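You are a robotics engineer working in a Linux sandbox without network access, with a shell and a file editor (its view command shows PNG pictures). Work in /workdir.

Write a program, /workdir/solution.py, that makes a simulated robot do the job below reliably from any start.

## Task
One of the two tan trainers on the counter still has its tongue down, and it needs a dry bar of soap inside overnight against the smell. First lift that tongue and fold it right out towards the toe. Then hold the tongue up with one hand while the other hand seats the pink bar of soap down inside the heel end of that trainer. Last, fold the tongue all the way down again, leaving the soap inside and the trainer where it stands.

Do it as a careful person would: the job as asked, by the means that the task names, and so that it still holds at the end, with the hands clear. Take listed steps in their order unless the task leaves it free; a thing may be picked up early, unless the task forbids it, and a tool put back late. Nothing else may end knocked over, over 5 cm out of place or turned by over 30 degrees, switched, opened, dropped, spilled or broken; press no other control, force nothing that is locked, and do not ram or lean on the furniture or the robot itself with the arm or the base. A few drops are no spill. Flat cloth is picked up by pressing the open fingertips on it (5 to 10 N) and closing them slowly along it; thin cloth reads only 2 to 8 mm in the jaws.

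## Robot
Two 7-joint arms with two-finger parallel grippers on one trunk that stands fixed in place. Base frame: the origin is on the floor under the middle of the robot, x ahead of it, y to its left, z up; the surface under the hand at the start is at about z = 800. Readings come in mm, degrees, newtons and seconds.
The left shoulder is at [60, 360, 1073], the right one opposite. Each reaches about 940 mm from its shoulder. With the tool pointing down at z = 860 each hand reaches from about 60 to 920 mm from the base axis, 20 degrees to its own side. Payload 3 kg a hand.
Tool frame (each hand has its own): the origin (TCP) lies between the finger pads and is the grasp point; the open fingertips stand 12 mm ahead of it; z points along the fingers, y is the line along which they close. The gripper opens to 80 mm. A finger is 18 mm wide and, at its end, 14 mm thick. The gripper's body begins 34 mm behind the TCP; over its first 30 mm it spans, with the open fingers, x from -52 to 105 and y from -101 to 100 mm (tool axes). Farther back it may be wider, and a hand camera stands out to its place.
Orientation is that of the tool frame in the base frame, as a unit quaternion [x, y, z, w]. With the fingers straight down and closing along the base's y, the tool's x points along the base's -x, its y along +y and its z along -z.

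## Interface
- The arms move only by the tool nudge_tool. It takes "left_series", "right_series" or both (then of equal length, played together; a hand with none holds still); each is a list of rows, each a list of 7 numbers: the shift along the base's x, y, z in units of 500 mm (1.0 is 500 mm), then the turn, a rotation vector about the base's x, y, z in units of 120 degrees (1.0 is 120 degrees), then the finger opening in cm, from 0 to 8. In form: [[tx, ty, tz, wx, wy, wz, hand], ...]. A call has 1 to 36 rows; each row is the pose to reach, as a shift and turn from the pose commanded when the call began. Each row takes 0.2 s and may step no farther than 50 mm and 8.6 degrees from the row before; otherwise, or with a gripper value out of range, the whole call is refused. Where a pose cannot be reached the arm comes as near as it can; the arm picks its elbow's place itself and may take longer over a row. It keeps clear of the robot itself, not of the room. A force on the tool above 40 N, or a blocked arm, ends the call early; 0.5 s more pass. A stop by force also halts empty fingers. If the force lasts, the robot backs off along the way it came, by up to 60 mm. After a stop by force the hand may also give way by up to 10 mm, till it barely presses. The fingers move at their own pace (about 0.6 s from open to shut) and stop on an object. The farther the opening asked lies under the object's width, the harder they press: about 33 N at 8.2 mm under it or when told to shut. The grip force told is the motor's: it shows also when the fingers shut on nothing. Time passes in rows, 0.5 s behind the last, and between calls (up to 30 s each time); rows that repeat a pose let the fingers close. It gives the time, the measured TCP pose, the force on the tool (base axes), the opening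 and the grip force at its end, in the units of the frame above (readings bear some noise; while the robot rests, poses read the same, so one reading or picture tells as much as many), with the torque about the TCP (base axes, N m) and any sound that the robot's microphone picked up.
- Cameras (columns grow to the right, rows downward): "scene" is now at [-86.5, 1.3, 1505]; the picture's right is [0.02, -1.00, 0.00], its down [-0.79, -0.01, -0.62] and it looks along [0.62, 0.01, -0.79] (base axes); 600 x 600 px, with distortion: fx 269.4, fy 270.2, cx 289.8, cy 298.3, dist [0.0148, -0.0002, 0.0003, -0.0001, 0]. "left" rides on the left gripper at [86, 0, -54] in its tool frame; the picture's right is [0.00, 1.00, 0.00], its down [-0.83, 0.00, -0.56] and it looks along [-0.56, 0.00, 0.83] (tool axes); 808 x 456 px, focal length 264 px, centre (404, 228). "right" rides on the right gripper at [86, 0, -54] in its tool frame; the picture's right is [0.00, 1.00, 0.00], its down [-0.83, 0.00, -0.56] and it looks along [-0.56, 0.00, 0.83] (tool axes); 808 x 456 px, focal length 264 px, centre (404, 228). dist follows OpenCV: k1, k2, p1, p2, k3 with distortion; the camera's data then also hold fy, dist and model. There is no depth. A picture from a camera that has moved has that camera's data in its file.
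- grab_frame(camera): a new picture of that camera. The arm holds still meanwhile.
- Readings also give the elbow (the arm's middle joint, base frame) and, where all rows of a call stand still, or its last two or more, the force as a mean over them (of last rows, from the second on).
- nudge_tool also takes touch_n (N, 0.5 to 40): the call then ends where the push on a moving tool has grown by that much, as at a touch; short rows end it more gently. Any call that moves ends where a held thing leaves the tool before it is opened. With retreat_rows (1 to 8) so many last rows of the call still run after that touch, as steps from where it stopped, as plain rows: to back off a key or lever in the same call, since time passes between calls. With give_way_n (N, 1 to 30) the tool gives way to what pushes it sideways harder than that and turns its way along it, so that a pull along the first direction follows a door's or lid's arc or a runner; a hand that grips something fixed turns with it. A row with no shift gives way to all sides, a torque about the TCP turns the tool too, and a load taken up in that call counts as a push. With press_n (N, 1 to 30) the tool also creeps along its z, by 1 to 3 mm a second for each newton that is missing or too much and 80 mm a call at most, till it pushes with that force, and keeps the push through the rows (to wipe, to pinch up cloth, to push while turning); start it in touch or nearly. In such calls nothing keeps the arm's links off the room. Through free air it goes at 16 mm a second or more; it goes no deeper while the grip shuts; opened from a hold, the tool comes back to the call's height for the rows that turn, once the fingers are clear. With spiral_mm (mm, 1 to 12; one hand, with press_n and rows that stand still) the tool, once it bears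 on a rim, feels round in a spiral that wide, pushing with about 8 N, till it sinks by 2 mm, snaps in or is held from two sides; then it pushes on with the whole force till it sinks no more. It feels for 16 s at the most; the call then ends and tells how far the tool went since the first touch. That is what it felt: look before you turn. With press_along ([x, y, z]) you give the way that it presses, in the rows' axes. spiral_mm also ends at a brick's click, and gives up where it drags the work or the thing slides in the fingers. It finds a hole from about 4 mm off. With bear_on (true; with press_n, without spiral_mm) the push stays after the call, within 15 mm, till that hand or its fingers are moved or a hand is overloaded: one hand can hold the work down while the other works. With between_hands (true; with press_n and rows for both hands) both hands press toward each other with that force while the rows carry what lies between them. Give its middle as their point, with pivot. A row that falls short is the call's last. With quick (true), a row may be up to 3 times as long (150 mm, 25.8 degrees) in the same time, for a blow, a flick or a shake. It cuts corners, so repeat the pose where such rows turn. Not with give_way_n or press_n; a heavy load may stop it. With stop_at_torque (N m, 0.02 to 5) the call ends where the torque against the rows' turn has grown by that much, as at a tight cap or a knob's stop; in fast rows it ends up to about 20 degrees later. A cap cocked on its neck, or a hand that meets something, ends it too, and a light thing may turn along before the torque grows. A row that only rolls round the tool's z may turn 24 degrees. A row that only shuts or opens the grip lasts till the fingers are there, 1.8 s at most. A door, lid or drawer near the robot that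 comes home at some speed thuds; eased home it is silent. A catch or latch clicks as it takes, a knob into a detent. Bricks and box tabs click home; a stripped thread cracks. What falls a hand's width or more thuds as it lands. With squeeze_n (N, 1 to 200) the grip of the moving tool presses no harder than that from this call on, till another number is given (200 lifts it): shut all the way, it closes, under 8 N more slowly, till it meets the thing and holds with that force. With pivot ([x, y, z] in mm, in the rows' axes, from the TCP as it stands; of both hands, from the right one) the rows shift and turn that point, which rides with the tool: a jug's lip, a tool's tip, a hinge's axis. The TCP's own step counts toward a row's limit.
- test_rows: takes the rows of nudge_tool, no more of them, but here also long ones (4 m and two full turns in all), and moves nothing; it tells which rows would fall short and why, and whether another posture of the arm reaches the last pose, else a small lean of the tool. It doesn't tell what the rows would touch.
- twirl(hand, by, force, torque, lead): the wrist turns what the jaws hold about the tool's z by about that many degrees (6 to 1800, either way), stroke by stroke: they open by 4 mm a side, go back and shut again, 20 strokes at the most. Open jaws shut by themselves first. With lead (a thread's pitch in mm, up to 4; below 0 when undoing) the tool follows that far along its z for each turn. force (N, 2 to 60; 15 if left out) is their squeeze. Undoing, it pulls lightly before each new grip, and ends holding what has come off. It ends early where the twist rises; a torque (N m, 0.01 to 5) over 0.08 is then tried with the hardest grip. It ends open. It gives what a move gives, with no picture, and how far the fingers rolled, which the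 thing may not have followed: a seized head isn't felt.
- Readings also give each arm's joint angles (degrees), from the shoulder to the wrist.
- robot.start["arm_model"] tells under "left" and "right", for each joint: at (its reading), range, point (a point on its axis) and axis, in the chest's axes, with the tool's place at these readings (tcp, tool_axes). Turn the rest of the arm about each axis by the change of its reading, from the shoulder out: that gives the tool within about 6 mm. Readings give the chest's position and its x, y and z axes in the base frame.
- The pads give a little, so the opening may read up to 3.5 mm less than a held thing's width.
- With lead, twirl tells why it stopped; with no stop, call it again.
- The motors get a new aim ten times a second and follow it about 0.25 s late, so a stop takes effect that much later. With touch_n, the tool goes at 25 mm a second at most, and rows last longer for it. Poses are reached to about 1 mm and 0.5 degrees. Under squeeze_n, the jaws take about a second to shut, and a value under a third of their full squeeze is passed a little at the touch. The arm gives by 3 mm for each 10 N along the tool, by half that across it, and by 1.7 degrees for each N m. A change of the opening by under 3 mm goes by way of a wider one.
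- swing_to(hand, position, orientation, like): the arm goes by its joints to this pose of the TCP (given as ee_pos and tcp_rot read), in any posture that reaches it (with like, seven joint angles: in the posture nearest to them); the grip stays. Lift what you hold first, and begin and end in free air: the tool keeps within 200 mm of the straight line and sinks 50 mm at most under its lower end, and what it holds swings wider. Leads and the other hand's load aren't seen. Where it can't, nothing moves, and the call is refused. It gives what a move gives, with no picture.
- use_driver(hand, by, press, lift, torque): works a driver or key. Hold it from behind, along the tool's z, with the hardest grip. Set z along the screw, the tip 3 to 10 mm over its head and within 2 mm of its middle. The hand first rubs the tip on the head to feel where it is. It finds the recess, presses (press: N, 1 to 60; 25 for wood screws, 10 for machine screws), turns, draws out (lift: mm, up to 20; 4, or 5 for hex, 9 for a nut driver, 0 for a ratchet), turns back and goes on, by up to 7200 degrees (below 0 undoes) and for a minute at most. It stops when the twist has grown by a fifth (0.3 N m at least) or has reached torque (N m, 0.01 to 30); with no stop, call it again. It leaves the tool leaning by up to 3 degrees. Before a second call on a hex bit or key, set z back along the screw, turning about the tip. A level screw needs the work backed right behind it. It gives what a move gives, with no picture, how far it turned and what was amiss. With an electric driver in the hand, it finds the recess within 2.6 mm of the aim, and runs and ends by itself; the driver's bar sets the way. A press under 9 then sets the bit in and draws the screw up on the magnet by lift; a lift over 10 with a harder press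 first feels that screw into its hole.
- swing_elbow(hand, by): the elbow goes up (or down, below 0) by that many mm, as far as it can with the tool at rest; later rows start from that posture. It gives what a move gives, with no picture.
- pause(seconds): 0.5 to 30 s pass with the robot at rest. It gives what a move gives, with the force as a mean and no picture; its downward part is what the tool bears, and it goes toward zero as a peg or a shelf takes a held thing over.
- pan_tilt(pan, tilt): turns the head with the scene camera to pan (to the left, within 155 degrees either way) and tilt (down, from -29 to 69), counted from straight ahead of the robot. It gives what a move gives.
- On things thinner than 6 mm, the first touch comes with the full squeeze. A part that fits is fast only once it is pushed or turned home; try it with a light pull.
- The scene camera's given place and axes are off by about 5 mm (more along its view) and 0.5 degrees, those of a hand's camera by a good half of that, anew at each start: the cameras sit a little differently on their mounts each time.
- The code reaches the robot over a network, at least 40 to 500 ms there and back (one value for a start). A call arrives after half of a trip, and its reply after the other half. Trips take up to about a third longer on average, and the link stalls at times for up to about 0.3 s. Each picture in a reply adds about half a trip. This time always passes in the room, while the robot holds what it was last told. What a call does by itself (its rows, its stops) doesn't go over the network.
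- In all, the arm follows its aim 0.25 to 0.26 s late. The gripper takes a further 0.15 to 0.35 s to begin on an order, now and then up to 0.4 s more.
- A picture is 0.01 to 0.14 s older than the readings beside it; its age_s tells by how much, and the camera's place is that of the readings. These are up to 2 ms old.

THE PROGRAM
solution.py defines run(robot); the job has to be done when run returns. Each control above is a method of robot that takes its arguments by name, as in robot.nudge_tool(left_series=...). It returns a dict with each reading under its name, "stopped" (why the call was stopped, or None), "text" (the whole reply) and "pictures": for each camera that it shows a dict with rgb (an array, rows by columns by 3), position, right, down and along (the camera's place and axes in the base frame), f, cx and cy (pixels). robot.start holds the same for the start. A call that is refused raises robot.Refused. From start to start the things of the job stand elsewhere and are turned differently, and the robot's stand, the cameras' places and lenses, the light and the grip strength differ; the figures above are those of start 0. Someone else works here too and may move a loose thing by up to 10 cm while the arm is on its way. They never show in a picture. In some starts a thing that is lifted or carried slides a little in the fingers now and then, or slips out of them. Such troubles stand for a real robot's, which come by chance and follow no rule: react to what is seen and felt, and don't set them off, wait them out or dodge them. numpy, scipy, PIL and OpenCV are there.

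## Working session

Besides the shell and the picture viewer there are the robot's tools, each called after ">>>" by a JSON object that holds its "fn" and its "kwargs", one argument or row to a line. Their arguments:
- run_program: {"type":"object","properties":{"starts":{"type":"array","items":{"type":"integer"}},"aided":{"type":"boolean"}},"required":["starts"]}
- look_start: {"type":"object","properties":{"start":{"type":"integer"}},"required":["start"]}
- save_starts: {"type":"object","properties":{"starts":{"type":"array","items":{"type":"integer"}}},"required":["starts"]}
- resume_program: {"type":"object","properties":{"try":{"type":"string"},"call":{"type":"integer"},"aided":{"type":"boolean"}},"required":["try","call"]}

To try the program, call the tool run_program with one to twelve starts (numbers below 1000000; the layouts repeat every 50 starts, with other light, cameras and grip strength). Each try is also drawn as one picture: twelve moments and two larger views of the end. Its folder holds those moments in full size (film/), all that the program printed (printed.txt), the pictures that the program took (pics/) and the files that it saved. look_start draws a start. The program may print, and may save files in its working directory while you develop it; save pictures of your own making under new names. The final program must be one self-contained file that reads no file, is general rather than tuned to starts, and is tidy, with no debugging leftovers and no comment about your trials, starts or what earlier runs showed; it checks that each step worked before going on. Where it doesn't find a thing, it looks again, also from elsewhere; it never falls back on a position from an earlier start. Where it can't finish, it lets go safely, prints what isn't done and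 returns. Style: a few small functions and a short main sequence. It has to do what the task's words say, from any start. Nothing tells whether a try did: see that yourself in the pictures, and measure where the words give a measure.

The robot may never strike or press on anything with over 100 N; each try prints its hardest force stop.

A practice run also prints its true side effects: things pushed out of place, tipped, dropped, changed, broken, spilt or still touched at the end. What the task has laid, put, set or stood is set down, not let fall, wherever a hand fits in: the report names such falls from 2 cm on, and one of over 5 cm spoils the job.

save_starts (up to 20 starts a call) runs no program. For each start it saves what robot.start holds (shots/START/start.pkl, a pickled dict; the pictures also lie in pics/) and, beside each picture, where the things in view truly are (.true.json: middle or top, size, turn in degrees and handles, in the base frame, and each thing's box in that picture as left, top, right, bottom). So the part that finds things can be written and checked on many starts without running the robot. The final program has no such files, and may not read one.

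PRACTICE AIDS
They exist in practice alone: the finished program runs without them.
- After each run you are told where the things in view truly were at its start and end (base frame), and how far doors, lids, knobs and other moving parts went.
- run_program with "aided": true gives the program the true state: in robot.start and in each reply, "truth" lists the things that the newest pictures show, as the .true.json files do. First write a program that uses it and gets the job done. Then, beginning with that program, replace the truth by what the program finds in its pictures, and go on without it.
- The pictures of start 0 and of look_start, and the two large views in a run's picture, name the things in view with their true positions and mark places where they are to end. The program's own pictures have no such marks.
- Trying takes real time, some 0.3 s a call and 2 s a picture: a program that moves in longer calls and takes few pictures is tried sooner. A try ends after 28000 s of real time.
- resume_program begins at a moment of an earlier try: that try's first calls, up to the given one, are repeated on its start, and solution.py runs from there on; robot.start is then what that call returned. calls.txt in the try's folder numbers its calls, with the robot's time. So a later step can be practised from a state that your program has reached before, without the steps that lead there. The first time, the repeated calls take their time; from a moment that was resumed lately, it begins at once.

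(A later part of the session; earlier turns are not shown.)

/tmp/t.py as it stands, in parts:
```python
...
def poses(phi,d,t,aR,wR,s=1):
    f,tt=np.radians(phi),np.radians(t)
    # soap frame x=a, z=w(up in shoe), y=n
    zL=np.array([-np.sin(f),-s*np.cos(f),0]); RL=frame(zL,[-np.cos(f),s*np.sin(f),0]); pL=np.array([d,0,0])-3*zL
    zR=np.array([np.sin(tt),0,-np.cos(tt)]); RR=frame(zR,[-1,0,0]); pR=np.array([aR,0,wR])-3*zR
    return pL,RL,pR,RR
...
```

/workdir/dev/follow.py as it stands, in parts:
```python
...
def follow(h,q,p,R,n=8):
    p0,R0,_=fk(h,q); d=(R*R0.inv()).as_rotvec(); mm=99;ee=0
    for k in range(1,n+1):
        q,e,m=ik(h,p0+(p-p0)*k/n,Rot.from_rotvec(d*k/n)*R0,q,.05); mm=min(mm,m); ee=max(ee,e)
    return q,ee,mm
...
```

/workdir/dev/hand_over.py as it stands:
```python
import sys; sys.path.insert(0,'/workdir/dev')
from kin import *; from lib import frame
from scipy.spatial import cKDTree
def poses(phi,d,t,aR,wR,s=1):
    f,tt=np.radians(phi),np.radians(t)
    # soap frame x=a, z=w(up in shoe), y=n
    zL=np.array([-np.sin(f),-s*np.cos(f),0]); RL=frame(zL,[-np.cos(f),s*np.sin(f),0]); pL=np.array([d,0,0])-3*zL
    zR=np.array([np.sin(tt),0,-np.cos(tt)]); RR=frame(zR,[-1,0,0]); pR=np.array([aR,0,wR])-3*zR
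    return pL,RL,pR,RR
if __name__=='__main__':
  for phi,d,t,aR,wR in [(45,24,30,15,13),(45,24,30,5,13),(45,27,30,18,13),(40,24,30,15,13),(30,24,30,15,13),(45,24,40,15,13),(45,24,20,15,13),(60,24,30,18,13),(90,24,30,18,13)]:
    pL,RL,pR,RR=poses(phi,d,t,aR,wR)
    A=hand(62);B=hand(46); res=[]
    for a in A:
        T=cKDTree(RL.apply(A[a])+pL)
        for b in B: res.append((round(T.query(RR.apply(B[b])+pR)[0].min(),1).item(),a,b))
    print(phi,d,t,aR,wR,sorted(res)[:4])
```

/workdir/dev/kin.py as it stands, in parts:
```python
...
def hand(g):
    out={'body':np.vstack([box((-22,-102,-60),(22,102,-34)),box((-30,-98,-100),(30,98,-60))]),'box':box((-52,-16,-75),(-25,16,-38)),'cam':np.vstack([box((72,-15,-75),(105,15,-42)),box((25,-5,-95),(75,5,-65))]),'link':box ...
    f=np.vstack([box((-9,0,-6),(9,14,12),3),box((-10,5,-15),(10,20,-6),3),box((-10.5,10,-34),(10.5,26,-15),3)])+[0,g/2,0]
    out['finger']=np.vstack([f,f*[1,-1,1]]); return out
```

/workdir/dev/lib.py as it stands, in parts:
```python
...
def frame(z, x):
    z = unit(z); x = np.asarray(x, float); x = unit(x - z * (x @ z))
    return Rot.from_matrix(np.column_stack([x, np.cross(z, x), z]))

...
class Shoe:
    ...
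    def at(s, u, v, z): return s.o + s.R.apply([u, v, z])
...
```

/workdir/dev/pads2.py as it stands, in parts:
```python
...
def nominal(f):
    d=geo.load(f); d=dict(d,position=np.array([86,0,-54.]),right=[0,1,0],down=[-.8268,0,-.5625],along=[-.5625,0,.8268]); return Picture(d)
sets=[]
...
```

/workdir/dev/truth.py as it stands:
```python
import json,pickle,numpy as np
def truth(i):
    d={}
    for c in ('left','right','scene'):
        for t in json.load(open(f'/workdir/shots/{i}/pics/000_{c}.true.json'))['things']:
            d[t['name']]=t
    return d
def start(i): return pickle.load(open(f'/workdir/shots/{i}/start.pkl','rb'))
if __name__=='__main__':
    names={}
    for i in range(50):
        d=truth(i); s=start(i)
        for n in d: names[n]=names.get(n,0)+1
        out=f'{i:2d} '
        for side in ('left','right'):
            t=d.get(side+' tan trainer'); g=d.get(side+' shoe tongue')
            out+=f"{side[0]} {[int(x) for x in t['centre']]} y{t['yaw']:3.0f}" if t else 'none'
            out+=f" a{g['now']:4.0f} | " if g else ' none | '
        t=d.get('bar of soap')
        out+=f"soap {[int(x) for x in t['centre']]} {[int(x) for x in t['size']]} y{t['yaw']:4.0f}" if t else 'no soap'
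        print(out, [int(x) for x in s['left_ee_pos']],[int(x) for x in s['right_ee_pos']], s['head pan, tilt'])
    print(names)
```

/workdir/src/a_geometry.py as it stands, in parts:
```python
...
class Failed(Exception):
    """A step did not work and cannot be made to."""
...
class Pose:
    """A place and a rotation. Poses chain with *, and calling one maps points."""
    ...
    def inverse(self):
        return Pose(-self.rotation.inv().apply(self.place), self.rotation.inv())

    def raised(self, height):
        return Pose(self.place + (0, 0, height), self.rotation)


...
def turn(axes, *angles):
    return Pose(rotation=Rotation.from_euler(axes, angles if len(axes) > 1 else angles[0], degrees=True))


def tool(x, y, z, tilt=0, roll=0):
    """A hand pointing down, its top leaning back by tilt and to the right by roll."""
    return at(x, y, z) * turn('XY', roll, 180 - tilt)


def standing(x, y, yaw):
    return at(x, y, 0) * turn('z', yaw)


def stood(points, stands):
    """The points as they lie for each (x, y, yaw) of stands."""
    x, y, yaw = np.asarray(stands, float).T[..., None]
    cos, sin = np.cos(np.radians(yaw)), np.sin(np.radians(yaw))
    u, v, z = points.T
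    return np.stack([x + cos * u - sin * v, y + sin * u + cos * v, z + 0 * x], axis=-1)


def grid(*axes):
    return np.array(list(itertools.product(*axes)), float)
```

View /workdir/start0/pics/000_scene.png

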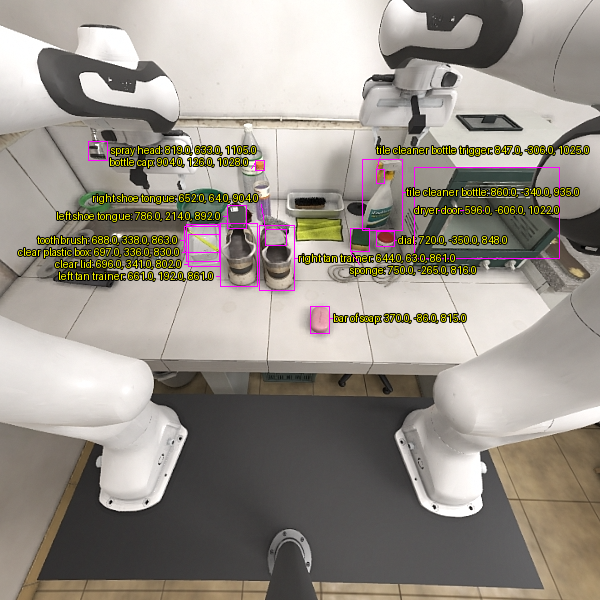

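```bash
cd /workdir; cat > dev/ho3.py <<'E'
import sys; sys.path.insert(0,'/workdir/dev')
from follow import *
import truth
pL,RL,pR,RR=poses(30,26,33,0,13)
for c in ([380,-60,980],[380,-120,980],[420,-120,980],[420,-60,1000]):
  for psi in (35,50,65):
    for rho in (35,50):
     W=Rot.from_euler('z',psi,degrees=True)*Rot.from_euler('x',rho,degrees=True)
     out=f'{c} psi{psi} rho{rho}'
     for h,p,R,q in (('left',pL,RL,qL),('right',pR,RR,qR)):
        P,Q=W.apply(p)+c,W*R
        if h=='right': q,e0,m0=follow(h,q,P-Q.apply([0,0,110]),Q,4)
        else: e0,m0=0,99
        x,e,m=follow(h,q,P,Q,4)
        low=min((Q.apply(v)+P)[:,2].min() for v in hand(66).values())
        out+=f' | {x.round().astype(int).tolist()} e{max(e,e0):.0f} m{min(m,m0):.0f} low{low:.0f}'
     print(out)
print(M['left']['range'],M['right']['range'])
for c in ([330,-30],[370,-130],[472,-214],[530,-130],[420,-300]):
  out=f'{c}'
  for psi in (-90,-60,-30,0,30,60,90,120,150,175):
    P=Shoe(c,psi); R=P.tool(-22); p=P.at(27,0,818)
    q,e,m=follow('left',qL,P.at(0,0,1000),P.tool(-10),5); x,e,m=follow('left',q,p,R,3)
    out+=f' | {psi}: e{e:.0f} m{m:.0f}'
  print(out)
E
time python dev/ho3.py
```

```text
[380, -60, 980] psi35 rho35 | [26, -1, 16, 143, 103, 42, -27] e0 m29 low909 | [40, -19, 1, 158, 90, 25, -63] e0 m6 low948
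[380, -60, 980] psi35 rho50 | [25, -1, 19, 140, 81, 38, 0] e0 m33 low931 | [33, -17, -1, 158, 95, 42, -67] e0 m9 low922
[380, -60, 980] psi50 rho35 | [28, -4, 19, 145, 125, 31, -34] e0 m25 low909 | [34, -17, 0, 155, 75, 39, -66] e0 m16 low948
[380, -60, 980] psi50 rho50 | [27, -4, 22, 143, 98, 25, 0] e0 m28 low931 | [26, -12, -1, 153, 79, 55, -67] e0 m20 low922
[380, -60, 980] psi65 rho35 | [23, -5, 28, 144, 154, 22, -49] e0 m10 low909 | [28, -12, 1, 150, 64, 52, -72] e0 m24 low948
[380, -60, 980] psi65 rho50 | [27, -3, 28, 141, 121, 12, -8] e0 m24 low931 | [20, -6, 3, 146, 67, 67, -70] e0 m28 low922
[380, -120, 980] psi35 rho35 | [29, 6, 20, 135, 106, 36, -26] e0 m33 low909 | [34, -26, -3, 164, 80, 30, -62] e0 m4 low948
[380, -120, 980] psi35 rho50 | [27, 6, 23, 133, 81, 32, 4] e0 m36 low931 | [28, -22, -7, 163, 85, 47, -66] e0 m8 low922
[380, -120, 980] psi50 rho35 | [33, 4, 20, 135, 131, 25, -37] e0 m30 low909 | [29, -22, -5, 160, 68, 44, -68] e0 m13 low948
[380, -120, 980] psi50 rho50 | [30, 4, 25, 134, 99, 19, 2] e0 m32 low931 | [22, -16, -6, 156, 71, 60, -69] e0 m18 low922
[380, -120, 980] psi65 rho35 | [46, 3, 9, 134, 164, 18, -59] e1 m0 low909 | [24, -17, -4, 154, 58, 57, -74] e0 m20 low948
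[380, -120, 980] psi65 rho50 | [40, 5, 19, 131, 127, 6, -13] e0 m28 low931 | [16, -9, -2, 148, 60, 72, -73] e0 m26 low922
[420, -120, 980] psi35 rho35 | [26, 10, 20, 130, 101, 37, -24] e0 m38 low909 | [33, -19, -6, 158, 79, 32, -64] e0 m11 low948
[420, -120, 980] psi35 rho50 | [24, 10, 22, 128, 76, 33, 6] e0 m41 low931 | [25, -15, -7, 156, 83, 49, -67] e0 m15 low922
[420, -120, 980] psi50 rho35 | [31, 7, 18, 131, 124, 26, -33] e0 m34 low909 | [26, -15, -5, 153, 67, 47, -69] e0 m20 low948
[420, -120, 980] psi50 rho50 | [28, 8, 24, 130, 92, 20, 5] e0 m36 low931 | [18, -9, -5, 150, 70, 62, -69] e0 m24 low922
[420, -120, 980] psi65 rho35 | [40, 7, 12, 129, 156, 17, -54] e0 m8 low909 | [20, -10, -2, 147, 57, 59, -75] e0 m27 low948
[420, -120, 980] psi65 rho50 | [37, 8, 19, 128, 116, 7, -5] e0 m32 low931 | [13, -2, 0, 141, 59, 73, -72] e0 m33 low922
[420, -60, 1000] psi35 rho35 | [24, 1, 15, 138, 96, 43, -22] e0 m35 low929 | [36, -16, 0, 153, 82, 28, -58] e0 m14 low968
[420, -60, 1000] psi35 rho50 | [22, 1, 18, 135, 75, 40, 5] e0 m38 low951 | [29, -14, -1, 152, 89, 44, -63] e0 m16 low942
[420, -60, 1000] psi50 rho35 | [26, -2, 18, 140, 116, 31, -27] e0 m30 low929 | [29, -13, 0, 149, 70, 43, -63] e0 m23 low968
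[420, -60, 1000] psi50 rho50 | [25, -2, 20, 139, 89, 27, 6] e0 m33 low951 | [23, -9, 0, 146, 75, 58, -64] e0 m27 low942
[420, -60, 1000] psi65 rho35 | [25, -3, 23, 139, 144, 20, -42] e0 m20 low929 | [24, -9, 2, 143, 61, 56, -69] e0 m31 low968
[420, -60, 1000] psi65 rho50 | [27, -2, 24, 139, 107, 13, 3] e0 m29 low951 | [16, -2, 4, 138, 64, 70, -67] e0 m36 low942
[[-164.0, 164.0], [-99.0, 99.0], [-164.0, 164.0], [6.0, 174.0], [-164.0, 164.0], [-33.0, 179.0], [-209.0, 119.0]] [[-164.0, 164.0], [-99.0, 99.0], [-164.0, 164.0], [6.0, 174.0], [-164.0, 164.0], [-33.0, 179.0], [-209.0, 119.0]]
[330, -30] | -90: e0 m44 | -60: e0 m45 | -30: e0 m44 | 0: e0 m40 | 30: e0 m35 | 60: e0 m28 | 90: e0 m6 | 120: e1 m0 | 150: e46 m0 | 175: e90 m0
[370, -130] | -90: e0 m57 | -60: e0 m55 | -30: e0 m56 | 0: e0 m61 | 30: e0 m41 | 60: e0 m13 | 90: e0 m11 | 120: e4 m0 | 150: e36 m0 | 175: e8 m0
[472, -214] | -90: e0 m29 | -60: e8 m21 | -30: e2 m22 | 0: e0 m37 | 30: e0 m40 | 60: e0 m14 | 90: e0 m8 | 120: e10 m0 | 150: e77 m0 | 175: e59 m0
[530, -130] | -90: e0 m42 | -60: e0 m35 | -30: e0 m35 | 0: e0 m42 | 30: e0 m49 | 60: e0 m23 | 90: e0 m9 | 120: e0 m1 | 150: e55 m0 | 175: e37 m0
[420, -300] | -90: e35 m21 | -60: e45 m21 | -30: e33 m21 | 0: e3 m20 | 30: e0 m32 | 60: e0 m6 | 90: e0 m5 | 120: e47 m0 | 150: e104 m0 | 175: e93 m0
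real	1m2.869s
user	1m2.770s
sys	0m0.143s
```

```bash
cd /workdir; cat > dev/ho4.py <<'E'
import sys; sys.path.insert(0,'/workdir/dev')
from follow import *
def clear(*g):
    pL,RL,pR,RR=poses(*g)
    A=hand(56);B=hand(44); res=[]
    for a in A:
        T=cKDTree(RL.apply(A[a])+pL)
        for b in B: res.append((round(T.query(RR.apply(B[b])+pR)[0].min(),1).item(),a,b))
    return sorted(res)[:3]
for phi in (0,10,20,30):
  for d,t,aR in ((24,33,0),(24,36,0),(24,36,-3),(22,36,-3),(26,36,0)):
    print((phi,d,t,aR),clear(phi,d,t,aR,13))
E
python dev/ho4.py
```

```text
(0, 24, 33, 0) [(1.1, 'body', 'finger'), (1.4, 'body', 'body'), (2.4, 'link', 'body')]
(0, 24, 36, 0) [(1.0, 'body', 'finger'), (1.6, 'body', 'body'), (1.6, 'link', 'body')]
(0, 24, 36, -3) [(1.1, 'body', 'finger'), (2.1, 'link', 'body'), (2.3, 'body', 'body')]
(0, 22, 36, -3) [(0.7, 'body', 'finger'), (1.3, 'link', 'body'), (2.3, 'body', 'body')]
(0, 26, 36, 0) [(1.3, 'body', 'finger'), (1.8, 'link', 'body'), (2.1, 'body', 'body')]
(10, 24, 33, 0) [(3.6, 'body', 'finger'), (7.5, 'body', 'body'), (11.5, 'link', 'body')]
(10, 24, 36, 0) [(3.7, 'body', 'finger'), (9.6, 'body', 'body'), (12.2, 'link', 'body')]
(10, 24, 36, -3) [(4.4, 'body', 'finger'), (12.5, 'body', 'body'), (13.6, 'link', 'body')]
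(10, 22, 36, -3) [(3.9, 'body', 'finger'), (10.6, 'body', 'body'), (12.6, 'link', 'body')]
(10, 26, 36, 0) [(4.3, 'body', 'finger'), (11.6, 'body', 'body'), (13.1, 'link', 'body')]
(20, 24, 33, 0) [(7.2, 'body', 'finger'), (17.1, 'cam', 'body'), (17.8, 'body', 'body')]
(20, 24, 36, 0) [(7.2, 'body', 'finger'), (15.0, 'cam', 'body'), (18.2, 'finger', 'finger')]
(20, 24, 36, -3) [(9.0, 'body', 'finger'), (15.0, 'cam', 'body'), (20.2, 'finger', 'finger')]
(20, 22, 36, -3) [(7.8, 'body', 'finger'), (15.0, 'cam', 'body'), (18.9, 'finger', 'finger')]
(20, 26, 36, 0) [(8.4, 'body', 'finger'), (15.0, 'cam', 'body'), (19.5, 'finger', 'finger')]
(30, 24, 33, 0) [(13.1, 'body', 'finger'), (17.1, 'cam', 'body'), (19.2, 'finger', 'finger')]
(30, 24, 36, 0) [(13.0, 'body', 'finger'), (15.0, 'cam', 'body'), (19.2, 'finger', 'finger')]
(30, 24, 36, -3) [(15.0, 'cam', 'body'), (15.6, 'body', 'finger'), (21.4, 'finger', 'finger')]
(30, 22, 36, -3) [(13.8, 'body', 'finger'), (15.0, 'cam', 'body'), (19.9, 'finger', 'finger')]
(30, 26, 36, 0) [(14.7, 'body', 'finger'), (15.0, 'cam', 'body'), (20.6, 'finger', 'finger')]
```

```bash
cd /workdir; cat > src/b_vision.py <<'E'

# ---------------------------------------------------------------- what the things look like

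COUNTER = 800

# The trainer's frame: x towards the toe, y to the left, the origin under the tongue's hinge.
HINGE = at(0, 0, 888)
COLLAR = at(-140, -3, 0)
# Outlines run with their brighter side to the left.
COLLAR_LINES = [
    [(-173, -28.5, 897), (-191.6, -16.7, 909), (-197.3, -10.7, 919), (-199.6, -1.9, 920),
     (-196.8, 6.1, 918.5), (-190.4, 12.2, 908), (-174, 22.4, 898.6)],
    [(-198, -26, 906), (-206, -15, 917.6), (-209, -1.3, 922.7), (-204, 13.7, 921), (-192.3, 24.3, 913.8)],
    [(-110, -30.3, 904.6), (-126, -38.5, 906.3)], [(-126.3, 32.7, 906.3), (-110, 24.6, 904.6)]]
TONGUE_LINES = [
    [(-107.5, 22.7, 909.6), (-110.4, 16.1, 911), (-110.3, -16.4, 910.7), (-106.6, -27.9, 910.4)],
    [(-98, -32.1, 910), (-76, -34.5, 904.5), (-51.3, -31.5, 904.4), (-38.7, -29.3, 905), (-10, -25.7, 892)],
    [(-10, 25.5, 892.4), (-31.4, 28.7, 901.7), (-46.3, 31.2, 904.6), (-85.5, 33.4, 910.8), (-98, 32, 911)]]
# Spots on and round one half of a trainer with its tongue down, each with its brightness.
TRAINER_SHADES = np.array([
    (-95, 0, 914, .8), (-95, 20, 913, .7), (-70, 0, 911, .7), (-70, 20, 910, .7), (-45, 0, 905, .7),
    (-45, 18, 904, .7), (-22, 10, 897, .7), (-122, 0, 905, .2), (-122, 16, 905, .2), (-145, 0, 905, .2),
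    (-145, 20, 905, .2), (-168, 8, 905, .3), (-140, 46, 908, .8), (-162, 37, 903, .5), (-122, 35, 906, .6),
    (-10, 34, 875, .5), (-45, 42, 870, .4), (-208, 0, 890, .6), (-212, 0, 858, .3), (-208, 20, 860, .3),
    (-220, 0, 820, .7), (-212, 26, 820, .7), (-250, 0, 800, .8), (-245, 40, 800, .8), (-215, 66, 800, .8)])
# One finger pad of a shut hand, in the tool's frame.
PAD_LINE = np.array([(7.7, 3, 11.2), (7.8, 9.6, 11.2), (9.4, 8.9, -4.1), (-11.4, 7.1, -5.7), (-11.6, .5, -5.8)])


def rounded_box(half, corner, edge):
    round_, up = grid(np.linspace(.01, 6.23, 72), np.linspace(-1.5, 1.5, 16)).T
    radius = corner - edge + edge * np.cos(up)
    return np.column_stack([np.sign(np.cos(round_)) * (half[0] - corner) + radius * np.cos(round_),
                            np.sign(np.sin(round_)) * (half[1] - corner) + radius * np.sin(round_),
                            np.sign(up) * (half[2] - edge) + edge * np.sin(up)])


# The soap's frame: x along its length, z through its thickness, the origin in its middle.
SOAP_SKIN = rounded_box((43.5, 27.5, 14.5), 23, 10)
SOAP_LYING = at(0, 0, COUNTER + 15)


# ---------------------------------------------------------------- seeing

class Picture:
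    def __init__(self, data, correction=Pose()):
        self.rgb = data['rgb'].astype(np.float32)
        grey = self.rgb.mean(axis=2)
        self.grey = grey / np.percentile(grey, 85)
        axes = np.column_stack([data['right'], data['down'], data['along']])
        self.camera = Pose(data['position'], Rotation.from_matrix(axes)) * correction
        self.focal = np.array([data['f'], data.get('fy', data['f'])])
        self.centre = np.array([data['cx'], data['cy']])
        self.bend = data['dist'][0] if 'dist' in data else 0

    def project(self, points):
        local = self.camera.inverse()(points)
        flat = local[..., :2] / np.maximum(local[..., 2:], 1)
        return self.centre + self.focal * flat * (1 + self.bend * (flat ** 2).sum(-1, keepdims=True))

    def onto_level(self, pixels, height):
        rays = self.camera.rotation.apply(np.c_[(pixels - self.centre) / self.focal, np.ones(len(pixels))])
        return self.camera.place + rays * (height - self.camera.place[2]) / np.minimum(rays[:, 2:], -.01)

    def shade(self, pixels, blur):
        image = cv2.GaussianBlur(self.grey, (0, 0), blur)
        return cv2.remap(image, pixels.astype(np.float32), None, cv2.INTER_LINEAR, borderMode=cv2.BORDER_REPLICATE)

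    def contrast(self, ends, width):
        """How much brighter the picture is on the left of each set of line pieces than on the right."""
        first, last = np.split(self.project(ends), 2, axis=-2)
        across = (last - first)[..., ::-1] * (1, -1)
        across *= width / np.maximum(np.linalg.norm(across, axis=-1, keepdims=True), 1e-6)
        middle = (first + last) / 2
        return np.tanh(2 * (self.shade(middle + across, .7 * width) - self.shade(middle - across, .7 * width))).mean(-1)


def pieces(lines, length):
    """Cuts lines into short pieces; gives all their first ends, then all their last ends."""
    cuts = [np.linspace(a, b, 2 + int(np.linalg.norm(np.subtract(b, a)) / length))
            for line in lines for a, b in zip(line, line[1:])]
    return np.vstack([cut[:-1] for cut in cuts] + [cut[1:] for cut in cuts])


def climb(score, best, step):
    """Looks for the best three numbers on finer and finer grids, with sharper and sharper edges."""
    for scale, width in ((1, 4), (.5, 2.5), (.2, 1.5), (.08, 1.2)):
        tried = best + scale * np.array(step) * grid(*[range(-4, 5)] * 3)
        scores = score(tried, width)
        best = tried[scores.argmax()]
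    return best, scores.max()


def camera_correction(picture, hand, opening):
    """The shift of a hand's camera on its mount, from where the finger pads appear."""
    pad = PAD_LINE + (0, opening / 2, 0)
    ends = hand(pieces([pad, pad[::-1] * (1, -1, 1)], 1.5))
    shift, score = climb(lambda tried, width: picture.contrast(ends - tried[:, None], width), np.zeros(3), (2, 2, 2))
    return Pose(picture.camera.rotation.inv().apply(shift)) if score > .2 else Pose()


def spot_trainer(picture):
    """Roughly where a trainer stands with its tongue down, or None."""
    spots = np.vstack([TRAINER_SHADES, TRAINER_SHADES[TRAINER_SHADES[:, 1] > 0] * (1, -1, 1, 1)])
    wanted = spots[:, 3] - spots[:, 3].mean()
    stands = grid(range(480, 920, 8), range(-250, 350, 8), range(-48, 61, 6))
    scores = []
    for some in np.array_split(stands, 8):
        seen = picture.shade(picture.project(stood(spots[:, :3], some)), 1.2)
        seen -= seen.mean(axis=1, keepdims=True)
        scores += list(seen @ wanted / np.linalg.norm(wanted) / np.sqrt((seen ** 2).sum(axis=1) + .1))
    return standing(*stands[np.argmax(scores)]) if max(scores) > .84 else None


def pink_outline(picture):
    """The outline of the largest soap-pink patch, or None."""
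    colour = cv2.GaussianBlur(picture.rgb, (0, 0), .8) + 8
    grey = colour.mean(axis=2)
    low, high = np.percentile(grey, (60, 90))
    tint = np.log(colour / np.median(colour[(grey >= low) & (grey <= high)], axis=0))
    red, blue = tint[..., 0] - tint[..., 1], tint[..., 2] - tint[..., 1]
    pink = (red > .18) & (red < .7) & (blue > .1 * red) & (blue < .7 * red)
    outlines = cv2.findContours(pink.astype(np.uint8), cv2.RETR_EXTERNAL, cv2.CHAIN_APPROX_NONE)[0]
    outline = max(outlines, key=cv2.contourArea, default=None)
    return None if outline is None or cv2.contourArea(outline) < 80 else outline[:, 0].astype(float)


def fit_soap(pictures, guess, doubt):
    """The soap's pose and the misfit in pixels. Doubt is how far each shift and turn of the guess may be off."""
    ways = np.array([(np.cos(a), np.sin(a)) for a in np.radians(range(0, 360, 10))]).T
    outlines = [pink_outline(picture) for picture in pictures]
    if any(outline is None for outline in outlines):
        return guess, np.inf
    extents = [(outline @ ways).max(axis=0) + .3 for outline in outlines]

    def pose(change):
        change = change * doubt
        return guess * Pose(change[:3], Rotation.from_rotvec(np.radians(change[3:])))

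    def misfit(change):
        skin = pose(change)(SOAP_SKIN)
        return np.concatenate([(p.project(skin) @ ways).max(axis=0) - e for p, e in zip(pictures, extents)])

    best = least_squares(lambda change: np.r_[misfit(change), 1.5 * change], np.zeros(6), loss='soft_l1').x
    return pose(best), np.median(np.abs(misfit(best)))


def soap_on_counter(picture):
    """The pose of the soap if it is seen whole and lying on the counter, else None."""
    outline = pink_outline(picture)
    if outline is None:
        return None
    flat = picture.onto_level(outline, SOAP_LYING.place[2])[:, :2]
    along = np.linalg.svd(flat - flat.mean(axis=0), full_matrices=False)[2][0]
    guess = standing(*flat.mean(axis=0), np.degrees(np.arctan2(along[1], along[0]))) * SOAP_LYING
    soap, misfit = fit_soap([picture], guess, (30, 30, 0, 0, 0, 60))
    return soap if misfit < 3 else None
E
cat > dev/t1.py <<'E'
import sys,glob,time; sys.path.insert(0,'/workdir/dev')
exec(''.join(open(f).read() for f in sorted(glob.glob('/workdir/src/[ab]_*.py'))))
import truth,geo
np.set_printoptions(suppress=True,linewidth=200,precision=2)
def yaw(p): return np.degrees(np.arctan2(*p.rotation.apply([1,0,0])[1::-1]))
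if __name__=='__main__':
  for i in range(50):
    s=truth.start(i); T=truth.truth(i); g=T['right shoe tongue']; b=T['bar of soap']; out=f'{i:2d}'
    p=Picture(s['pictures']['scene']); t0=time.time(); sh=spot_trainer(p)
    out+=f" shoe {None if sh is None else (sh.place[:2]-g['pivot'][:2],round(yaw(sh)))}"
    for c in ('scene','left','right'):
        p=Picture(s['pictures'][c])
        if c!='scene': p=Picture(s['pictures'][c],camera_correction(p,Pose(s[c+'_ee_pos'],Rotation.from_quat(s[c+'_tcp_rot'])),s[c+'_gripper_width']))
        so=soap_on_counter(p)
        out+=f" | {c} "+('None' if so is None else f"{(so.place-b['centre'])[:2].round(1)} {(yaw(so)-b['yaw']+90)%180-90:.1f}")
    print(out,'%.1fs'%(time.time()-t0))
E
python dev/t1.py
```

```text
 0 shoe (array([10., -3.]), 6) | scene [7.2 3.8] 1.3 | left None | right None 2.0s
 1 shoe (array([4., 5.]), 12) | scene [-3.7 -3.8] 1.0 | left None | right None 1.7s
 2 shoe (array([12.,  5.]), 12) | scene [ 0.6 -3.2] -0.4 | left [-0.1  1.7] 0.4 | right None 2.0s
 3 shoe (array([2., 5.]), 12) | scene [-1.8  2.9] -0.9 | left [ 0.3 -0.7] 0.2 | right [-0.7 -0.1] -0.1 2.2s
 4 shoe (array([4., 3.]), 12) | scene [-1.7 -0.1] -1.8 | left [ 1.2 -2.4] -1.3 | right None 2.1s
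 5 shoe (array([18.,  7.]), 12) | scene [4.5 3.6] -2.1 | left None | right [6.6 2.6] -21.0 2.2s
 6 shoe (array([  8., -11.]), 6) | scene [ 4.6 -4.1] -3.7 | left [0.7 1.6] -1.2 | right [-1.2 -1.4] 0.3 2.1s
 7 shoe (array([16., 13.]), 12) | scene [4.9 4.1] 0.9 | left [2.2 1.8] -3.8 | right [2.5 1. ] -6.1 2.1s
 8 shoe (array([18.,  5.]), 6) | scene [11.8 10.9] 4.6 | left [2.8 2.8] 2.3 | right None 2.3s
 9 shoe (array([10.,  5.]), 6) | scene [1.7 9.2] 0.8 | left [ 5.6 -5.6] 30.7 | right None 2.1s
10 shoe (array([ 8., 11.]), 12) | scene [-1.5  4.9] 0.1 | left [-5.8  3.8] 3.5 | right [-0.  -1.8] 0.5 2.3s
11 shoe (array([10., 13.]), 12) | scene [0.3 5.3] 0.1 | left None | right None 2.2s
12 shoe (array([ 8., 11.]), 12) | scene [-2.9  5. ] -0.4 | left [-1.2 -0.9] 0.7 | right None 2.2s
13 shoe (array([18., 13.]), 12) | scene [10.9  3.9] -1.4 | left [-0.6  2.1] -9.2 | right None 2.2s
14 shoe (array([-8.,  5.]), 12) | scene [-15.    0.6] -0.6 | left [-3.1  0.6] -2.3 | right [-2.  -2.9] -1.6 2.2s
15 shoe (array([-6.,  5.]), 6) | scene [-6.  10.2] 3.0 | left [12.7  2. ] 49.5 | right None 2.4s
16 shoe (array([24.,  5.]), 12) | scene [10.6 -0.6] -1.0 | left [-0.4  0.3] -2.0 | right None 2.3s
17 shoe (array([ 18., -11.]), 6) | scene [ 4.5 -6.5] 1.1 | left None | right None 2.1s
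18 shoe (array([10.,  5.]), 12) | scene [ 2.2 -5.4] 0.4 | left [3.3 5.7] -18.4 | right None 2.1s
19 shoe (array([ 2., 11.]), 12) | scene [-5.6  6.1] -0.4 | left None | right None 1.8s
20 shoe (array([24.,  5.]), 12) | scene [ 9.4 -4.6] -1.2 | left None | right [ 1.2 -0.8] 0.8 2.1s
21 shoe (array([ 12., -11.]), 6) | scene [ 2.6 -6.9] -0.3 | left None | right None 1.7s
22 shoe (array([-4., -3.]), 6) | scene [-6.9  4.3] 0.5 | left None | right [ 1. -2.] -0.1 2.1s
23 shoe (array([ 2., -3.]), 12) | scene [ -0.8 -10.5] 0.6 | left None | right [0.  1.2] -0.7 1.9s
24 shoe (array([10., 11.]), 6) | scene [-0.7 11.7] 1.0 | left [-1.6  0.8] 0.3 | right None 2.0s
25 shoe (array([18.,  5.]), 12) | scene [ 7.8 -1.8] -0.6 | left None | right [ 1.2 -2.1] -9.0 2.2s
26 shoe (array([ 8., -3.]), 6) | scene [-1.4  2.2] -1.9 | left None | right None 2.1s
27 shoe (array([12.,  5.]), 12) | scene [-1.5 -1.5] -0.9 | left None | right None 2.3s
28 shoe (array([18., 19.]), 12) | scene [6.7 8.9] 0.6 | left None | right None 1.9s
29 shoe (array([ 10., -11.]), 6) | scene [ 7.2 -2.8] 1.5 | left [10.   1.5] 25.5 | right None 2.2s
30 shoe (array([10., -5.]), 12) | scene [ 1.3 -6.7] 0.0 | left None | right [12.3  2.4] -50.0 2.5s
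31 shoe (array([24.,  7.]), 12) | scene [13.6  1.1] -0.0 | left None | right [ 0.4 -1.6] -0.5 2.4s
32 shoe (array([ 8., 21.]), 12) | scene [ 0.1 10.4] 1.8 | left [1.2 3.2] -5.7 | right None 2.2s
33 shoe (array([4., 3.]), 12) | scene [-4.5 -2.2] -1.1 | left [2.  0.2] 2.7 | right None 2.2s
34 shoe (array([24., 13.]), 12) | scene [12.5  6.3] -0.7 | left [-0.6  2.7] -1.4 | right None 2.1s
35 shoe (array([4., 3.]), 12) | scene [-5.  -3.2] -0.8 | left [  4.3 -10.8] -25.5 | right [-1.5 -1.7] -0.2 2.2s
36 shoe (array([26., -9.]), 6) | scene [15.5 -8. ] -0.7 | left None | right [ 3.9 -0.7] -12.1 2.3s
37 shoe (array([12.,  5.]), 12) | scene [ 3.5 -0.3] -0.5 | left [ 3.7 -1. ] -12.7 | right None 2.2s
38 shoe (array([4., 7.]), 12) | scene [-1.3  1. ] -1.0 | left None | right None 2.2s
39 shoe (array([ 18., -11.]), 6) | scene [ 8.8 -6.7] -0.3 | left None | right None 1.9s
40 shoe (array([12.,  5.]), 12) | scene [ 4.4 -2. ] -0.9 | left None | right None 2.0s
41 shoe (array([12.,  7.]), 12) | scene [5.5 0.7] 0.2 | left None | right None 2.1s
42 shoe (array([18., 15.]), 12) | scene [6.4 7.1] -0.3 | left None | right [ 0.3 -0.8] -0.6 2.3s
43 shoe (array([ 8., 13.]), 12) | scene [4.  8.5] 1.9 | left [-2.4  1. ] 1.0 | right None 2.3s
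44 shoe (array([ 2., 13.]), 12) | scene [-0.7  6.8] 0.4 | left [-0.1  2. ] -0.4 | right [ 0.5 -0.2] -0.2 2.2s
45 shoe (array([ -4., -11.]), 6) | scene [-5.5 -3. ] -0.8 | left [2.2 2.2] 2.2 | right None 1.9s
46 shoe (array([ 0., -3.]), 6) | scene [-3.9  1.8] -0.1 | left [-0.5 -2.7] 1.2 | right None 2.1s
47 shoe (array([4., 3.]), 12) | scene [-1.4 -4.3] 1.3 | left [-1.3  1.8] -4.0 | right None 2.1s
48 shoe (array([ 4., -3.]), 12) | scene [-7.8 -6.3] 0.4 | left [ 0.  -1.1] -1.7 | right None 1.9s
49 shoe (array([ 8., 10.]), 6) | scene [2.  7.1] -1.1 | left None | right [ 1.7 -0.4] -0.2 1.7s
```

```bash
cd /workdir; cat > src/c_hand.py <<'E'

# ---------------------------------------------------------------- moving

class Hand:
    """One arm with its gripper and camera. Both hands share the newest readings."""

    def __init__(self, robot, side, readings):
        self.robot, self.side, self.readings = robot, side, readings
        self.opening = 80
        self.correction = camera_correction(Picture(readings['pictures'][side]), self.pose, self.width)

    @property
    def pose(self):
        return Pose(self.readings[self.side + '_ee_pos'], Rotation.from_quat(self.readings[self.side + '_tcp_rot']))

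    @property
    def width(self):
        return self.readings[self.side + '_gripper_width']

    @property
    def force(self):
        return np.array(self.readings[self.side + '_wrist_force'])

    def look(self):
        self.readings.update(self.robot.grab_frame(camera=self.side))
        return Picture(self.readings['pictures'][self.side], self.correction)

    def wait(self, seconds):
        self.readings.update(self.robot.pause(seconds=seconds))

    def series(self, poses):
        here = self.pose
        rows = [[*(pose.place - here.place) / 500,
                 *(pose.rotation * here.rotation.inv()).as_rotvec(degrees=True) / 120, self.opening / 10]
                for pose in poses]
        return {self.side + '_series': np.array(rows).tolist()}

    def reaches(self, *goals):
        return 'every row is in reach' in self.robot.test_rows(**self.series(goals))['text']

    def go(self, *goals, step=36, **options):
        """Moves through the goals; says whether the hand arrived."""
        poses = way([self.pose, *goals], step)
        for first in range(0, len(poses), 36):
            some = poses[first:first + 36]
            self.readings.update(self.robot.nudge_tool(**self.series(some), **options))
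            if self.readings['stopped'] or not ('press_n' in options or near(self.pose, some[-1], 8, 3)):
                return False
        return True

    def move(self, *goals, **options):
        if not self.go(*goals, **options):
            raise Failed(f'the {self.side} hand could not get where it had to go')

    def feel(self, goal, force=4):
        """Moves gently until something is touched; says whether the way was free."""
        self.wait(.5)
        free = self.force
        for _ in range(5):
            if self.go(goal, step=4, touch_n=force):
                return True
            self.wait(.5)
            if np.linalg.norm(self.force - free) > .6 * force:
                break
        return False

    def set_opening(self, opening, squeeze=200):
        """Opens or shuts the fingers and gives the width at which they stop."""
        self.opening = opening
        self.go(self.pose, squeeze_n=squeeze)
        self.wait(1)
        return self.width

    def park(self):
        here = self.pose
        home = tool(380, 420 if self.side == 'left' else -340, 1130)
        self.move(here.raised(max(0, 1060 - here.place[2])), home)


def look_around(robot, pan=0):
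    robot.pan_tilt(pan=pan, tilt=50)
    return Picture(robot.grab_frame(camera='scene')['pictures']['scene'])
E
cat >> src/a_geometry.py <<'E'

def near(a, b, distance, angle):
    return (np.linalg.norm(a.place - b.place) < distance
            and np.degrees((a.rotation * b.rotation.inv()).magnitude()) < angle)


def way(corners, step):
    """Poses along straight lines through the corners, at most step mm and 7 degrees apart."""
    poses = []
    for a, b in zip(corners, corners[1:]):
        shift, spin = b.place - a.place, (b.rotation * a.rotation.inv()).as_rotvec()
        count = 1 + int(max(np.linalg.norm(shift) / step, np.degrees(np.linalg.norm(spin)) / 7))
        poses += [Pose(a.place + shift * part, Rotation.from_rotvec(spin * part) * a.rotation)
                  for part in np.arange(1, count + 1) / count]
    return poses

E
cat > dev/g1.py <<'E'

# data gathering
import json
def thing(r,name):
    for t in r.get('truth',[]):
        if t['name']==name: return t
def tongue_grip(angle, tilt=0, roll=0, deep=0):
    spot = (HINGE * turn('y', angle + 15))((-90, 0, 0))
    return tool(*spot, tilt, roll) * at(0, 0, deep - 3)
VIEWS=[tool(-127,0,975,-8), tool(-105,0,1000,-8), tool(-95,0,1045,-5)]
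def run(robot):
    R=dict(robot.start); left,right=Hand(robot,'left',R),Hand(robot,'right',R)
    g=thing(R,'right shoe tongue'); shoe=standing(*g['pivot'][:2],np.degrees(np.arctan2(-g['axis'][0],g['axis'][1])))
    left.park(); right.park(); look_around(robot); log=[]
    def note():
        p=left.look(); log.append(dict(camera=[p.camera.place.tolist(),p.camera.rotation.as_quat().tolist()],tongue=thing(R,'right shoe tongue'),inside=thing(R,'inside of the right trainer'))); print(log[-1]['tongue'] and (log[-1]['tongue']['now'],log[-1]['tongue']['pivot']),shoe.inverse()(p.camera.place).round())
    a=0
    for b in (0,25,70,115,157):
        if b:
            grip=lambda x: shoe*tongue_grip(x,max(0,x-90)/4)
            left.move(grip(a).raised(50)); print(left.feel(grip(a)), left.set_opening(0,6))
            left.move(*[grip(x) for x in np.linspace(a,b,8)[1:]]); print(left.width); left.set_opening(80); left.move(left.pose.raised(60)); a=b
        for v in VIEWS[1:] if b in (0,25,157) else VIEWS[2:]:
            left.move(shoe*v); note()
    left.park(); look_around(robot)
    json.dump(log,open('log.json','w'))
E
cat src/[abc]_*.py dev/g1.py > solution.py
```

```text
(no output)
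```

>>> {"fn": "run_program", "kwargs": {
  "starts": [3,31,49,10],
  "aided": true
}}

```text
start 3: the program ran to its end; ended at 96 s after 59 calls; force stops 0; side effects: none; picture: runs/025_start3/film.png
truly, at the start (base frame, mm): right shoe tongue middle [652.0, 64.0, 904.0], turned to -0.0 degrees (shut 0.0, open 160.0); bar of soap middle [480.0, -172.0, 815.0], turned -98.0 degrees; inside of the right trainer top [645.0, 61.0, 836.0], turned 8.0 degrees; left tan trainer middle [661.0, 192.0, 861.0], turned 10.0 degrees; tile cleaner bottle trigger middle [847.0, -306.0, 1025.0], turned to -0.0 degrees (shut 0.0, open 20.0); shoelace middle [583.0, -191.0, 802.0]; right tan trainer middle [644.0, 63.0, 861.0], turned 8.0 degrees; toothbrush middle [688.0, 338.0, 863.0], turned 51.0 degrees; left shoe tongue middle [786.0, 214.0, 892.0], turned to 159.7 degrees (shut 0.0, open 160.0); shoelace middle [582.0, -336.0, 802.0]; dial middle [720.0, -350.0, 848.0], turned to 0.0 degrees (shut 0.0, open 355.0); clear plastic box middle [697.0, 336.0, 830.0], turned -78.0 degrees; sponge middle [750.0, -265.0, 816.0]; kitchen timer middle [720.0, -350.0, 817.0], turned -100.0 degrees; clear lid middle [696.0, 341.0, 802.0], turned -78.0 degrees; bottle cap middle [904.0, 126.0, 1028.0], turned -140.0 degrees
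truly, at the end (base frame, mm): right shoe tongue middle [774.0, 82.0, 895.0], turned to 156.8 degrees (shut 0.0, open 160.0); bar of soap middle [480.0, -172.0, 815.0], turned -98.0 degrees; inside of the right trainer top [648.0, 63.0, 836.0], turned 7.0 degrees; dryer door middle [596.0, -606.0, 1022.0], turned to 0.0 degrees (shut 0.0, open 115.0); shoelace middle [582.0, -336.0, 802.0]; shoelace middle [583.0, -191.0, 802.0]; toothbrush middle [688.0, 338.0, 863.0], turned 51.0 degrees; dial middle [720.0, -350.0, 848.0], turned to 0.0 degrees (shut 0.0, open 355.0); clear plastic box middle [697.0, 336.0, 830.0], turned -78.0 degrees
truly, parts that move: right shoe tongue turns from 0 (shut) to 160 (open) degrees: -0 at the start, -0 to 157.1 on the way, 156.8 at the end; tile cleaner bottle trigger turns from 0 (shut) to 20 (open) degrees: -0 at the start, -0 to -0 on the way, -0 at the end; left shoe tongue turns from 0 (shut) to 160 (open) degrees: 159.7 at the start, 159.7 to 159.7 on the way, 159.7 at the end; dial turns from 0 (shut) to 355 (open) degrees: 0 at the start, 0 to 0 on the way, 0 at the end; dryer door turns from 0 (shut) to 115 (open) degrees: 0 at the start, 0 to 0 on the way, 0 at the end
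(-0.0, [710.0, 73.0, 888.0]) [-182.   -2. 1063.]
(-0.0, [710.0, 73.0, 888.0]) [-173.   -0. 1104.]
True 67.7
66.9
(25.2, [711.0, 73.0, 888.0]) [-1.810e+02  1.000e+00  1.063e+03]
(25.2, [711.0, 73.0, 888.0]) [-173.    0. 1103.]
True 67.1
67.1
(71.6, [712.0, 73.0, 888.0]) [-174.    3. 1106.]
True 67.1
67.1
(114.9, [715.0, 74.0, 888.0]) [-176.   -0. 1103.]
True 66.7
66.6
(156.8, [713.0, 75.0, 888.0]) [-1.800e+02 -1.000e+00  1.063e+03]
(156.8, [713.0, 75.0, 888.0]) [-1.740e+02  1.000e+00  1.105e+03]

start 31: the program crashed; ended at 75 s after 41 calls; force stops 0; side effects: none; picture: runs/025_start31/film.png
truly, at the start (base frame, mm): right shoe tongue middle [702.0, 14.0, 904.0], turned to -0.0 degrees (shut 0.0, open 160.0); bar of soap middle [458.0, -180.0, 815.0], turned -100.0 degrees; inside of the right trainer top [695.0, 11.0, 836.0], turned 8.0 degrees; toothbrush middle [738.0, 288.0, 863.0], turned 51.0 degrees; clear plastic box middle [747.0, 286.0, 830.0], turned -78.0 degrees; spray head middle [869.0, 583.0, 1105.0], turned to 0.0 degrees (shut -25.0, open 30.0); left shoe tongue middle [836.0, 164.0, 892.0], turned to 159.7 degrees (shut 0.0, open 160.0); left tan trainer middle [711.0, 142.0, 861.0], turned 10.0 degrees; clear lid middle [746.0, 291.0, 802.0], turned -78.0 degrees; shoelace middle [633.0, -241.0, 802.0]; bottle cap middle [954.0, 76.0, 1028.0], turned -140.0 degrees
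truly, at the end (base frame, mm): right shoe tongue middle [800.0, 29.0, 935.0], turned to 113.8 degrees (shut 0.0, open 160.0); bar of soap middle [458.0, -180.0, 815.0], turned -100.0 degrees; inside of the right trainer top [697.0, 12.0, 836.0], turned 8.0 degrees; left shoe tongue middle [836.0, 164.0, 892.0], turned to 159.7 degrees (shut 0.0, open 160.0); shoe soap bottle middle [954.0, 76.0, 916.0], turned -140.0 degrees; soft white brush middle [882.0, 22.0, 818.0], turned -122.0 degrees; right tan trainer middle [696.0, 14.0, 861.0], turned 8.0 degrees; left tan trainer middle [711.0, 142.0, 861.0], turned 10.0 degrees; big water bottle middle [1042.0, 117.0, 961.0], turned -125.0 degrees; horsehair brush middle [964.0, 173.0, 819.0], turned -137.0 degrees; yellow-green cloth middle [882.0, -158.0, 806.0]; bottle cap middle [1042.0, 117.0, 1118.0], turned -125.0 degrees; toothbrush middle [738.0, 288.0, 863.0], turned 51.0 degrees; clear plastic box middle [747.0, 286.0, 830.0], turned -78.0 degrees; white brush tray middle [1018.0, -145.0, 823.0], turned 0.0 degrees; stiff black brush middle [1040.0, -125.0, 821.0], turned -87.0 degrees
truly, parts that move: right shoe tongue turns from 0 (shut) to 160 (open) degrees: -0 at the start, -0 to 113.8 on the way, 113.8 at the end; spray head turns from -25 (shut) to 30 (open) degrees: 0 at the start, 0 to 0 on the way, 0 at the end; left shoe tongue turns from 0 (shut) to 160 (open) degrees: 159.7 at the start, 159.7 to 159.7 on the way, 159.7 at the end; dryer door turns from 0 (shut) to 115 (open) degrees: 0 at the start, 0 to 0 on the way, 0 at the end
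(-0.0, [760.0, 23.0, 888.0]) [-183.   -2. 1061.]
(-0.0, [760.0, 23.0, 888.0]) [-175.   -2. 1102.]
True 66.7
66.8
(25.1, [761.0, 22.0, 888.0]) [-183.   -2. 1061.]
(25.1, [761.0, 22.0, 888.0]) [-176.   -2. 1102.]
True 67.1
67.0
(70.6, [761.0, 23.0, 888.0]) [-1.750e+02 -1.000e+00  1.102e+03]
True 67.1
67.1
Traceback (most recent call last):
  File "solution.py", line 346, in run
    left.move(*[grip(x) for x in np.linspace(a,b,8)[1:]]); print(left.width); left.set_opening(80); left.move(left.pose.raised(60)); a=b
                                                                                                    ~~~~~~~~~^^^^^^^^^^^^^^^^^^^^^^
  File "solution.py", line 295, in move
    raise Failed(f'the {self.side} hand could not get where it had to go')
<run_path>.Failed: the left hand could not get where it had to go

start 49: the program ran to its end; ended at 88 s after 59 calls; force stops 0; side effects: none; picture: runs/025_start49/film.png
truly, at the start (base frame, mm): right shoe tongue middle [541.0, 24.0, 904.0], turned to -0.0 degrees (shut 0.0, open 160.0); bar of soap middle [399.0, -162.0, 815.0], turned 88.0 degrees; inside of the right trainer top [534.0, 21.0, 836.0], turned 4.0 degrees; toothbrush middle [688.0, 338.0, 863.0], turned 51.0 degrees; left tan trainer middle [661.0, 192.0, 861.0], turned 10.0 degrees; left shoe tongue middle [786.0, 214.0, 892.0], turned to 159.7 degrees (shut 0.0, open 160.0); clear plastic box middle [697.0, 336.0, 830.0], turned -78.0 degrees; clear lid middle [696.0, 341.0, 802.0], turned -78.0 degrees; tile cleaner bottle trigger middle [847.0, -306.0, 1025.0], turned to -0.0 degrees (shut 0.0, open 20.0); bottle cap middle [904.0, 126.0, 1028.0], turned -140.0 degrees; right tan trainer middle [533.0, 23.0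, 861.0], turned 4.0 degrees; dryer door middle [596.0, -606.0, 1022.0], turned to 0.0 degrees (shut 0.0, open 115.0); shoelace middle [583.0, -191.0, 802.0]; shoelace middle [582.0, -336.0, 802.0]; dial middle [720.0, -350.0, 848.0], turned to 0.0 degrees (shut 0.0, open 355.0); spray head middle [819.0, 633.0, 1105.0], turned to 0.0 degrees (shut -25.0, open 30.0)
truly, at the end (base frame, mm): right shoe tongue middle [657.0, 31.0, 896.0], turned to 156.6 degrees (shut 0.0, open 160.0); bar of soap middle [399.0, -162.0, 815.0], turned 88.0 degrees; inside of the right trainer top [531.0, 20.0, 836.0], turned 4.0 degrees; dryer door middle [596.0, -606.0, 1022.0], turned to 0.0 degrees (shut 0.0, open 115.0); shoelace middle [582.0, -336.0, 802.0]; shoelace middle [583.0, -191.0, 802.0]; toothbrush middle [688.0, 338.0, 863.0], turned 51.0 degrees; dial middle [720.0, -350.0, 848.0], turned to 0.0 degrees (shut 0.0, open 355.0); clear plastic box middle [697.0, 336.0, 830.0], turned -78.0 degrees
truly, parts that move: right shoe tongue turns from 0 (shut) to 160 (open) degrees: -0 at the start, -0 to 156.6 on the way, 156.6 at the end; left shoe tongue turns from 0 (shut) to 160 (open) degrees: 159.7 at the start, 159.7 to 159.7 on the way, 159.7 at the end; tile cleaner bottle trigger turns from 0 (shut) to 20 (open) degrees: -0 at the start, -0 to -0 on the way, -0 at the end; dryer door turns from 0 (shut) to 115 (open) degrees: 0 at the start, 0 to 0 on the way, 0 at the end; dial turns from 0 (shut) to 355 (open) degrees: 0 at the start, 0 to 0 on the way, 0 at the end; spray head turns from -25 (shut) to 30 (open) degrees: 0 at the start, 0 to 0 on the way, 0 at the end
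(-0.0, [600.0, 28.0, 888.0]) [-182.   -2. 1065.]
(-0.0, [600.0, 28.0, 888.0]) [-175.   -0. 1107.]
True 67.2
67.2
(25.6, [599.0, 28.0, 888.0]) [-1.810e+02 -1.000e+00  1.066e+03]
(25.6, [599.0, 28.0, 888.0]) [-1.740e+02 -1.000e+00  1.106e+03]
True 67.3
67.3
(70.2, [600.0, 28.0, 888.0]) [-1.760e+02 -1.000e+00  1.105e+03]
True 66.9
67.0
(114.6, [600.0, 28.0, 888.0]) [-1.740e+02 -1.000e+00  1.107e+03]
True 66.9
67.3
(156.6, [597.0, 27.0, 888.0]) [-1.820e+02 -1.000e+00  1.065e+03]
(156.6, [597.0, 27.0, 888.0]) [-174.   -3. 1107.]

start 10: the program ran to its end; ended at 87 s after 59 calls; force stops 0; side effects: none; picture: runs/025_start10/film.png
truly, at the start (base frame, mm): right shoe tongue middle [702.0, 114.0, 904.0], turned to -0.0 degrees (shut 0.0, open 160.0); bar of soap middle [496.0, -124.0, 815.0], turned -127.0 degrees; inside of the right trainer top [695.0, 111.0, 836.0], turned 8.0 degrees; tile cleaner bottle trigger middle [897.0, -256.0, 1025.0], turned to -0.0 degrees (shut 0.0, open 20.0); shoelace middle [633.0, -141.0, 802.0]; left tan trainer middle [711.0, 242.0, 861.0], turned 10.0 degrees; shoelace middle [632.0, -286.0, 802.0]
truly, at the end (base frame, mm): right shoe tongue middle [819.0, 132.0, 897.0], turned to 155.7 degrees (shut 0.0, open 160.0); bar of soap middle [496.0, -124.0, 815.0], turned -127.0 degrees; inside of the right trainer top [694.0, 113.0, 836.0], turned 7.0 degrees; dryer door middle [646.0, -556.0, 1022.0], turned to 0.0 degrees (shut 0.0, open 115.0); shoelace middle [632.0, -286.0, 802.0]
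truly, parts that move: right shoe tongue turns from 0 (shut) to 160 (open) degrees: -0 at the start, -0 to 155.7 on the way, 155.7 at the end; tile cleaner bottle trigger turns from 0 (shut) to 20 (open) degrees: -0 at the start, -0 to -0 on the way, -0 at the end; dryer door turns from 0 (shut) to 115 (open) degrees: 0 at the start, 0 to 0 on the way, 0 at the end; left shoe tongue turns from 0 (shut) to 160 (open) degrees: 159.7 at the start, 159.7 to 159.7 on the way, 159.7 at the end
(-0.0, [760.0, 123.0, 888.0]) [-184.   -2. 1064.]
(-0.0, [760.0, 123.0, 888.0]) [-174.   -3. 1106.]
True 67.2
67.2
(24.3, [760.0, 124.0, 888.0]) [-1.820e+02 -1.000e+00  1.065e+03]
(24.3, [760.0, 124.0, 888.0]) [-176.   -2. 1106.]
True 67.2
67.2
(69.0, [761.0, 123.0, 888.0]) [-175.   -4. 1106.]
True 67.1
67.1
(113.6, [762.0, 123.0, 888.0]) [-176.   -2. 1105.]
True 67.1
67.1
(155.7, [759.0, 125.0, 888.0]) [-180.   -5. 1065.]
(155.7, [759.0, 125.0, 888.0]) [-1.750e+02 -1.000e+00  1.107e+03]
```

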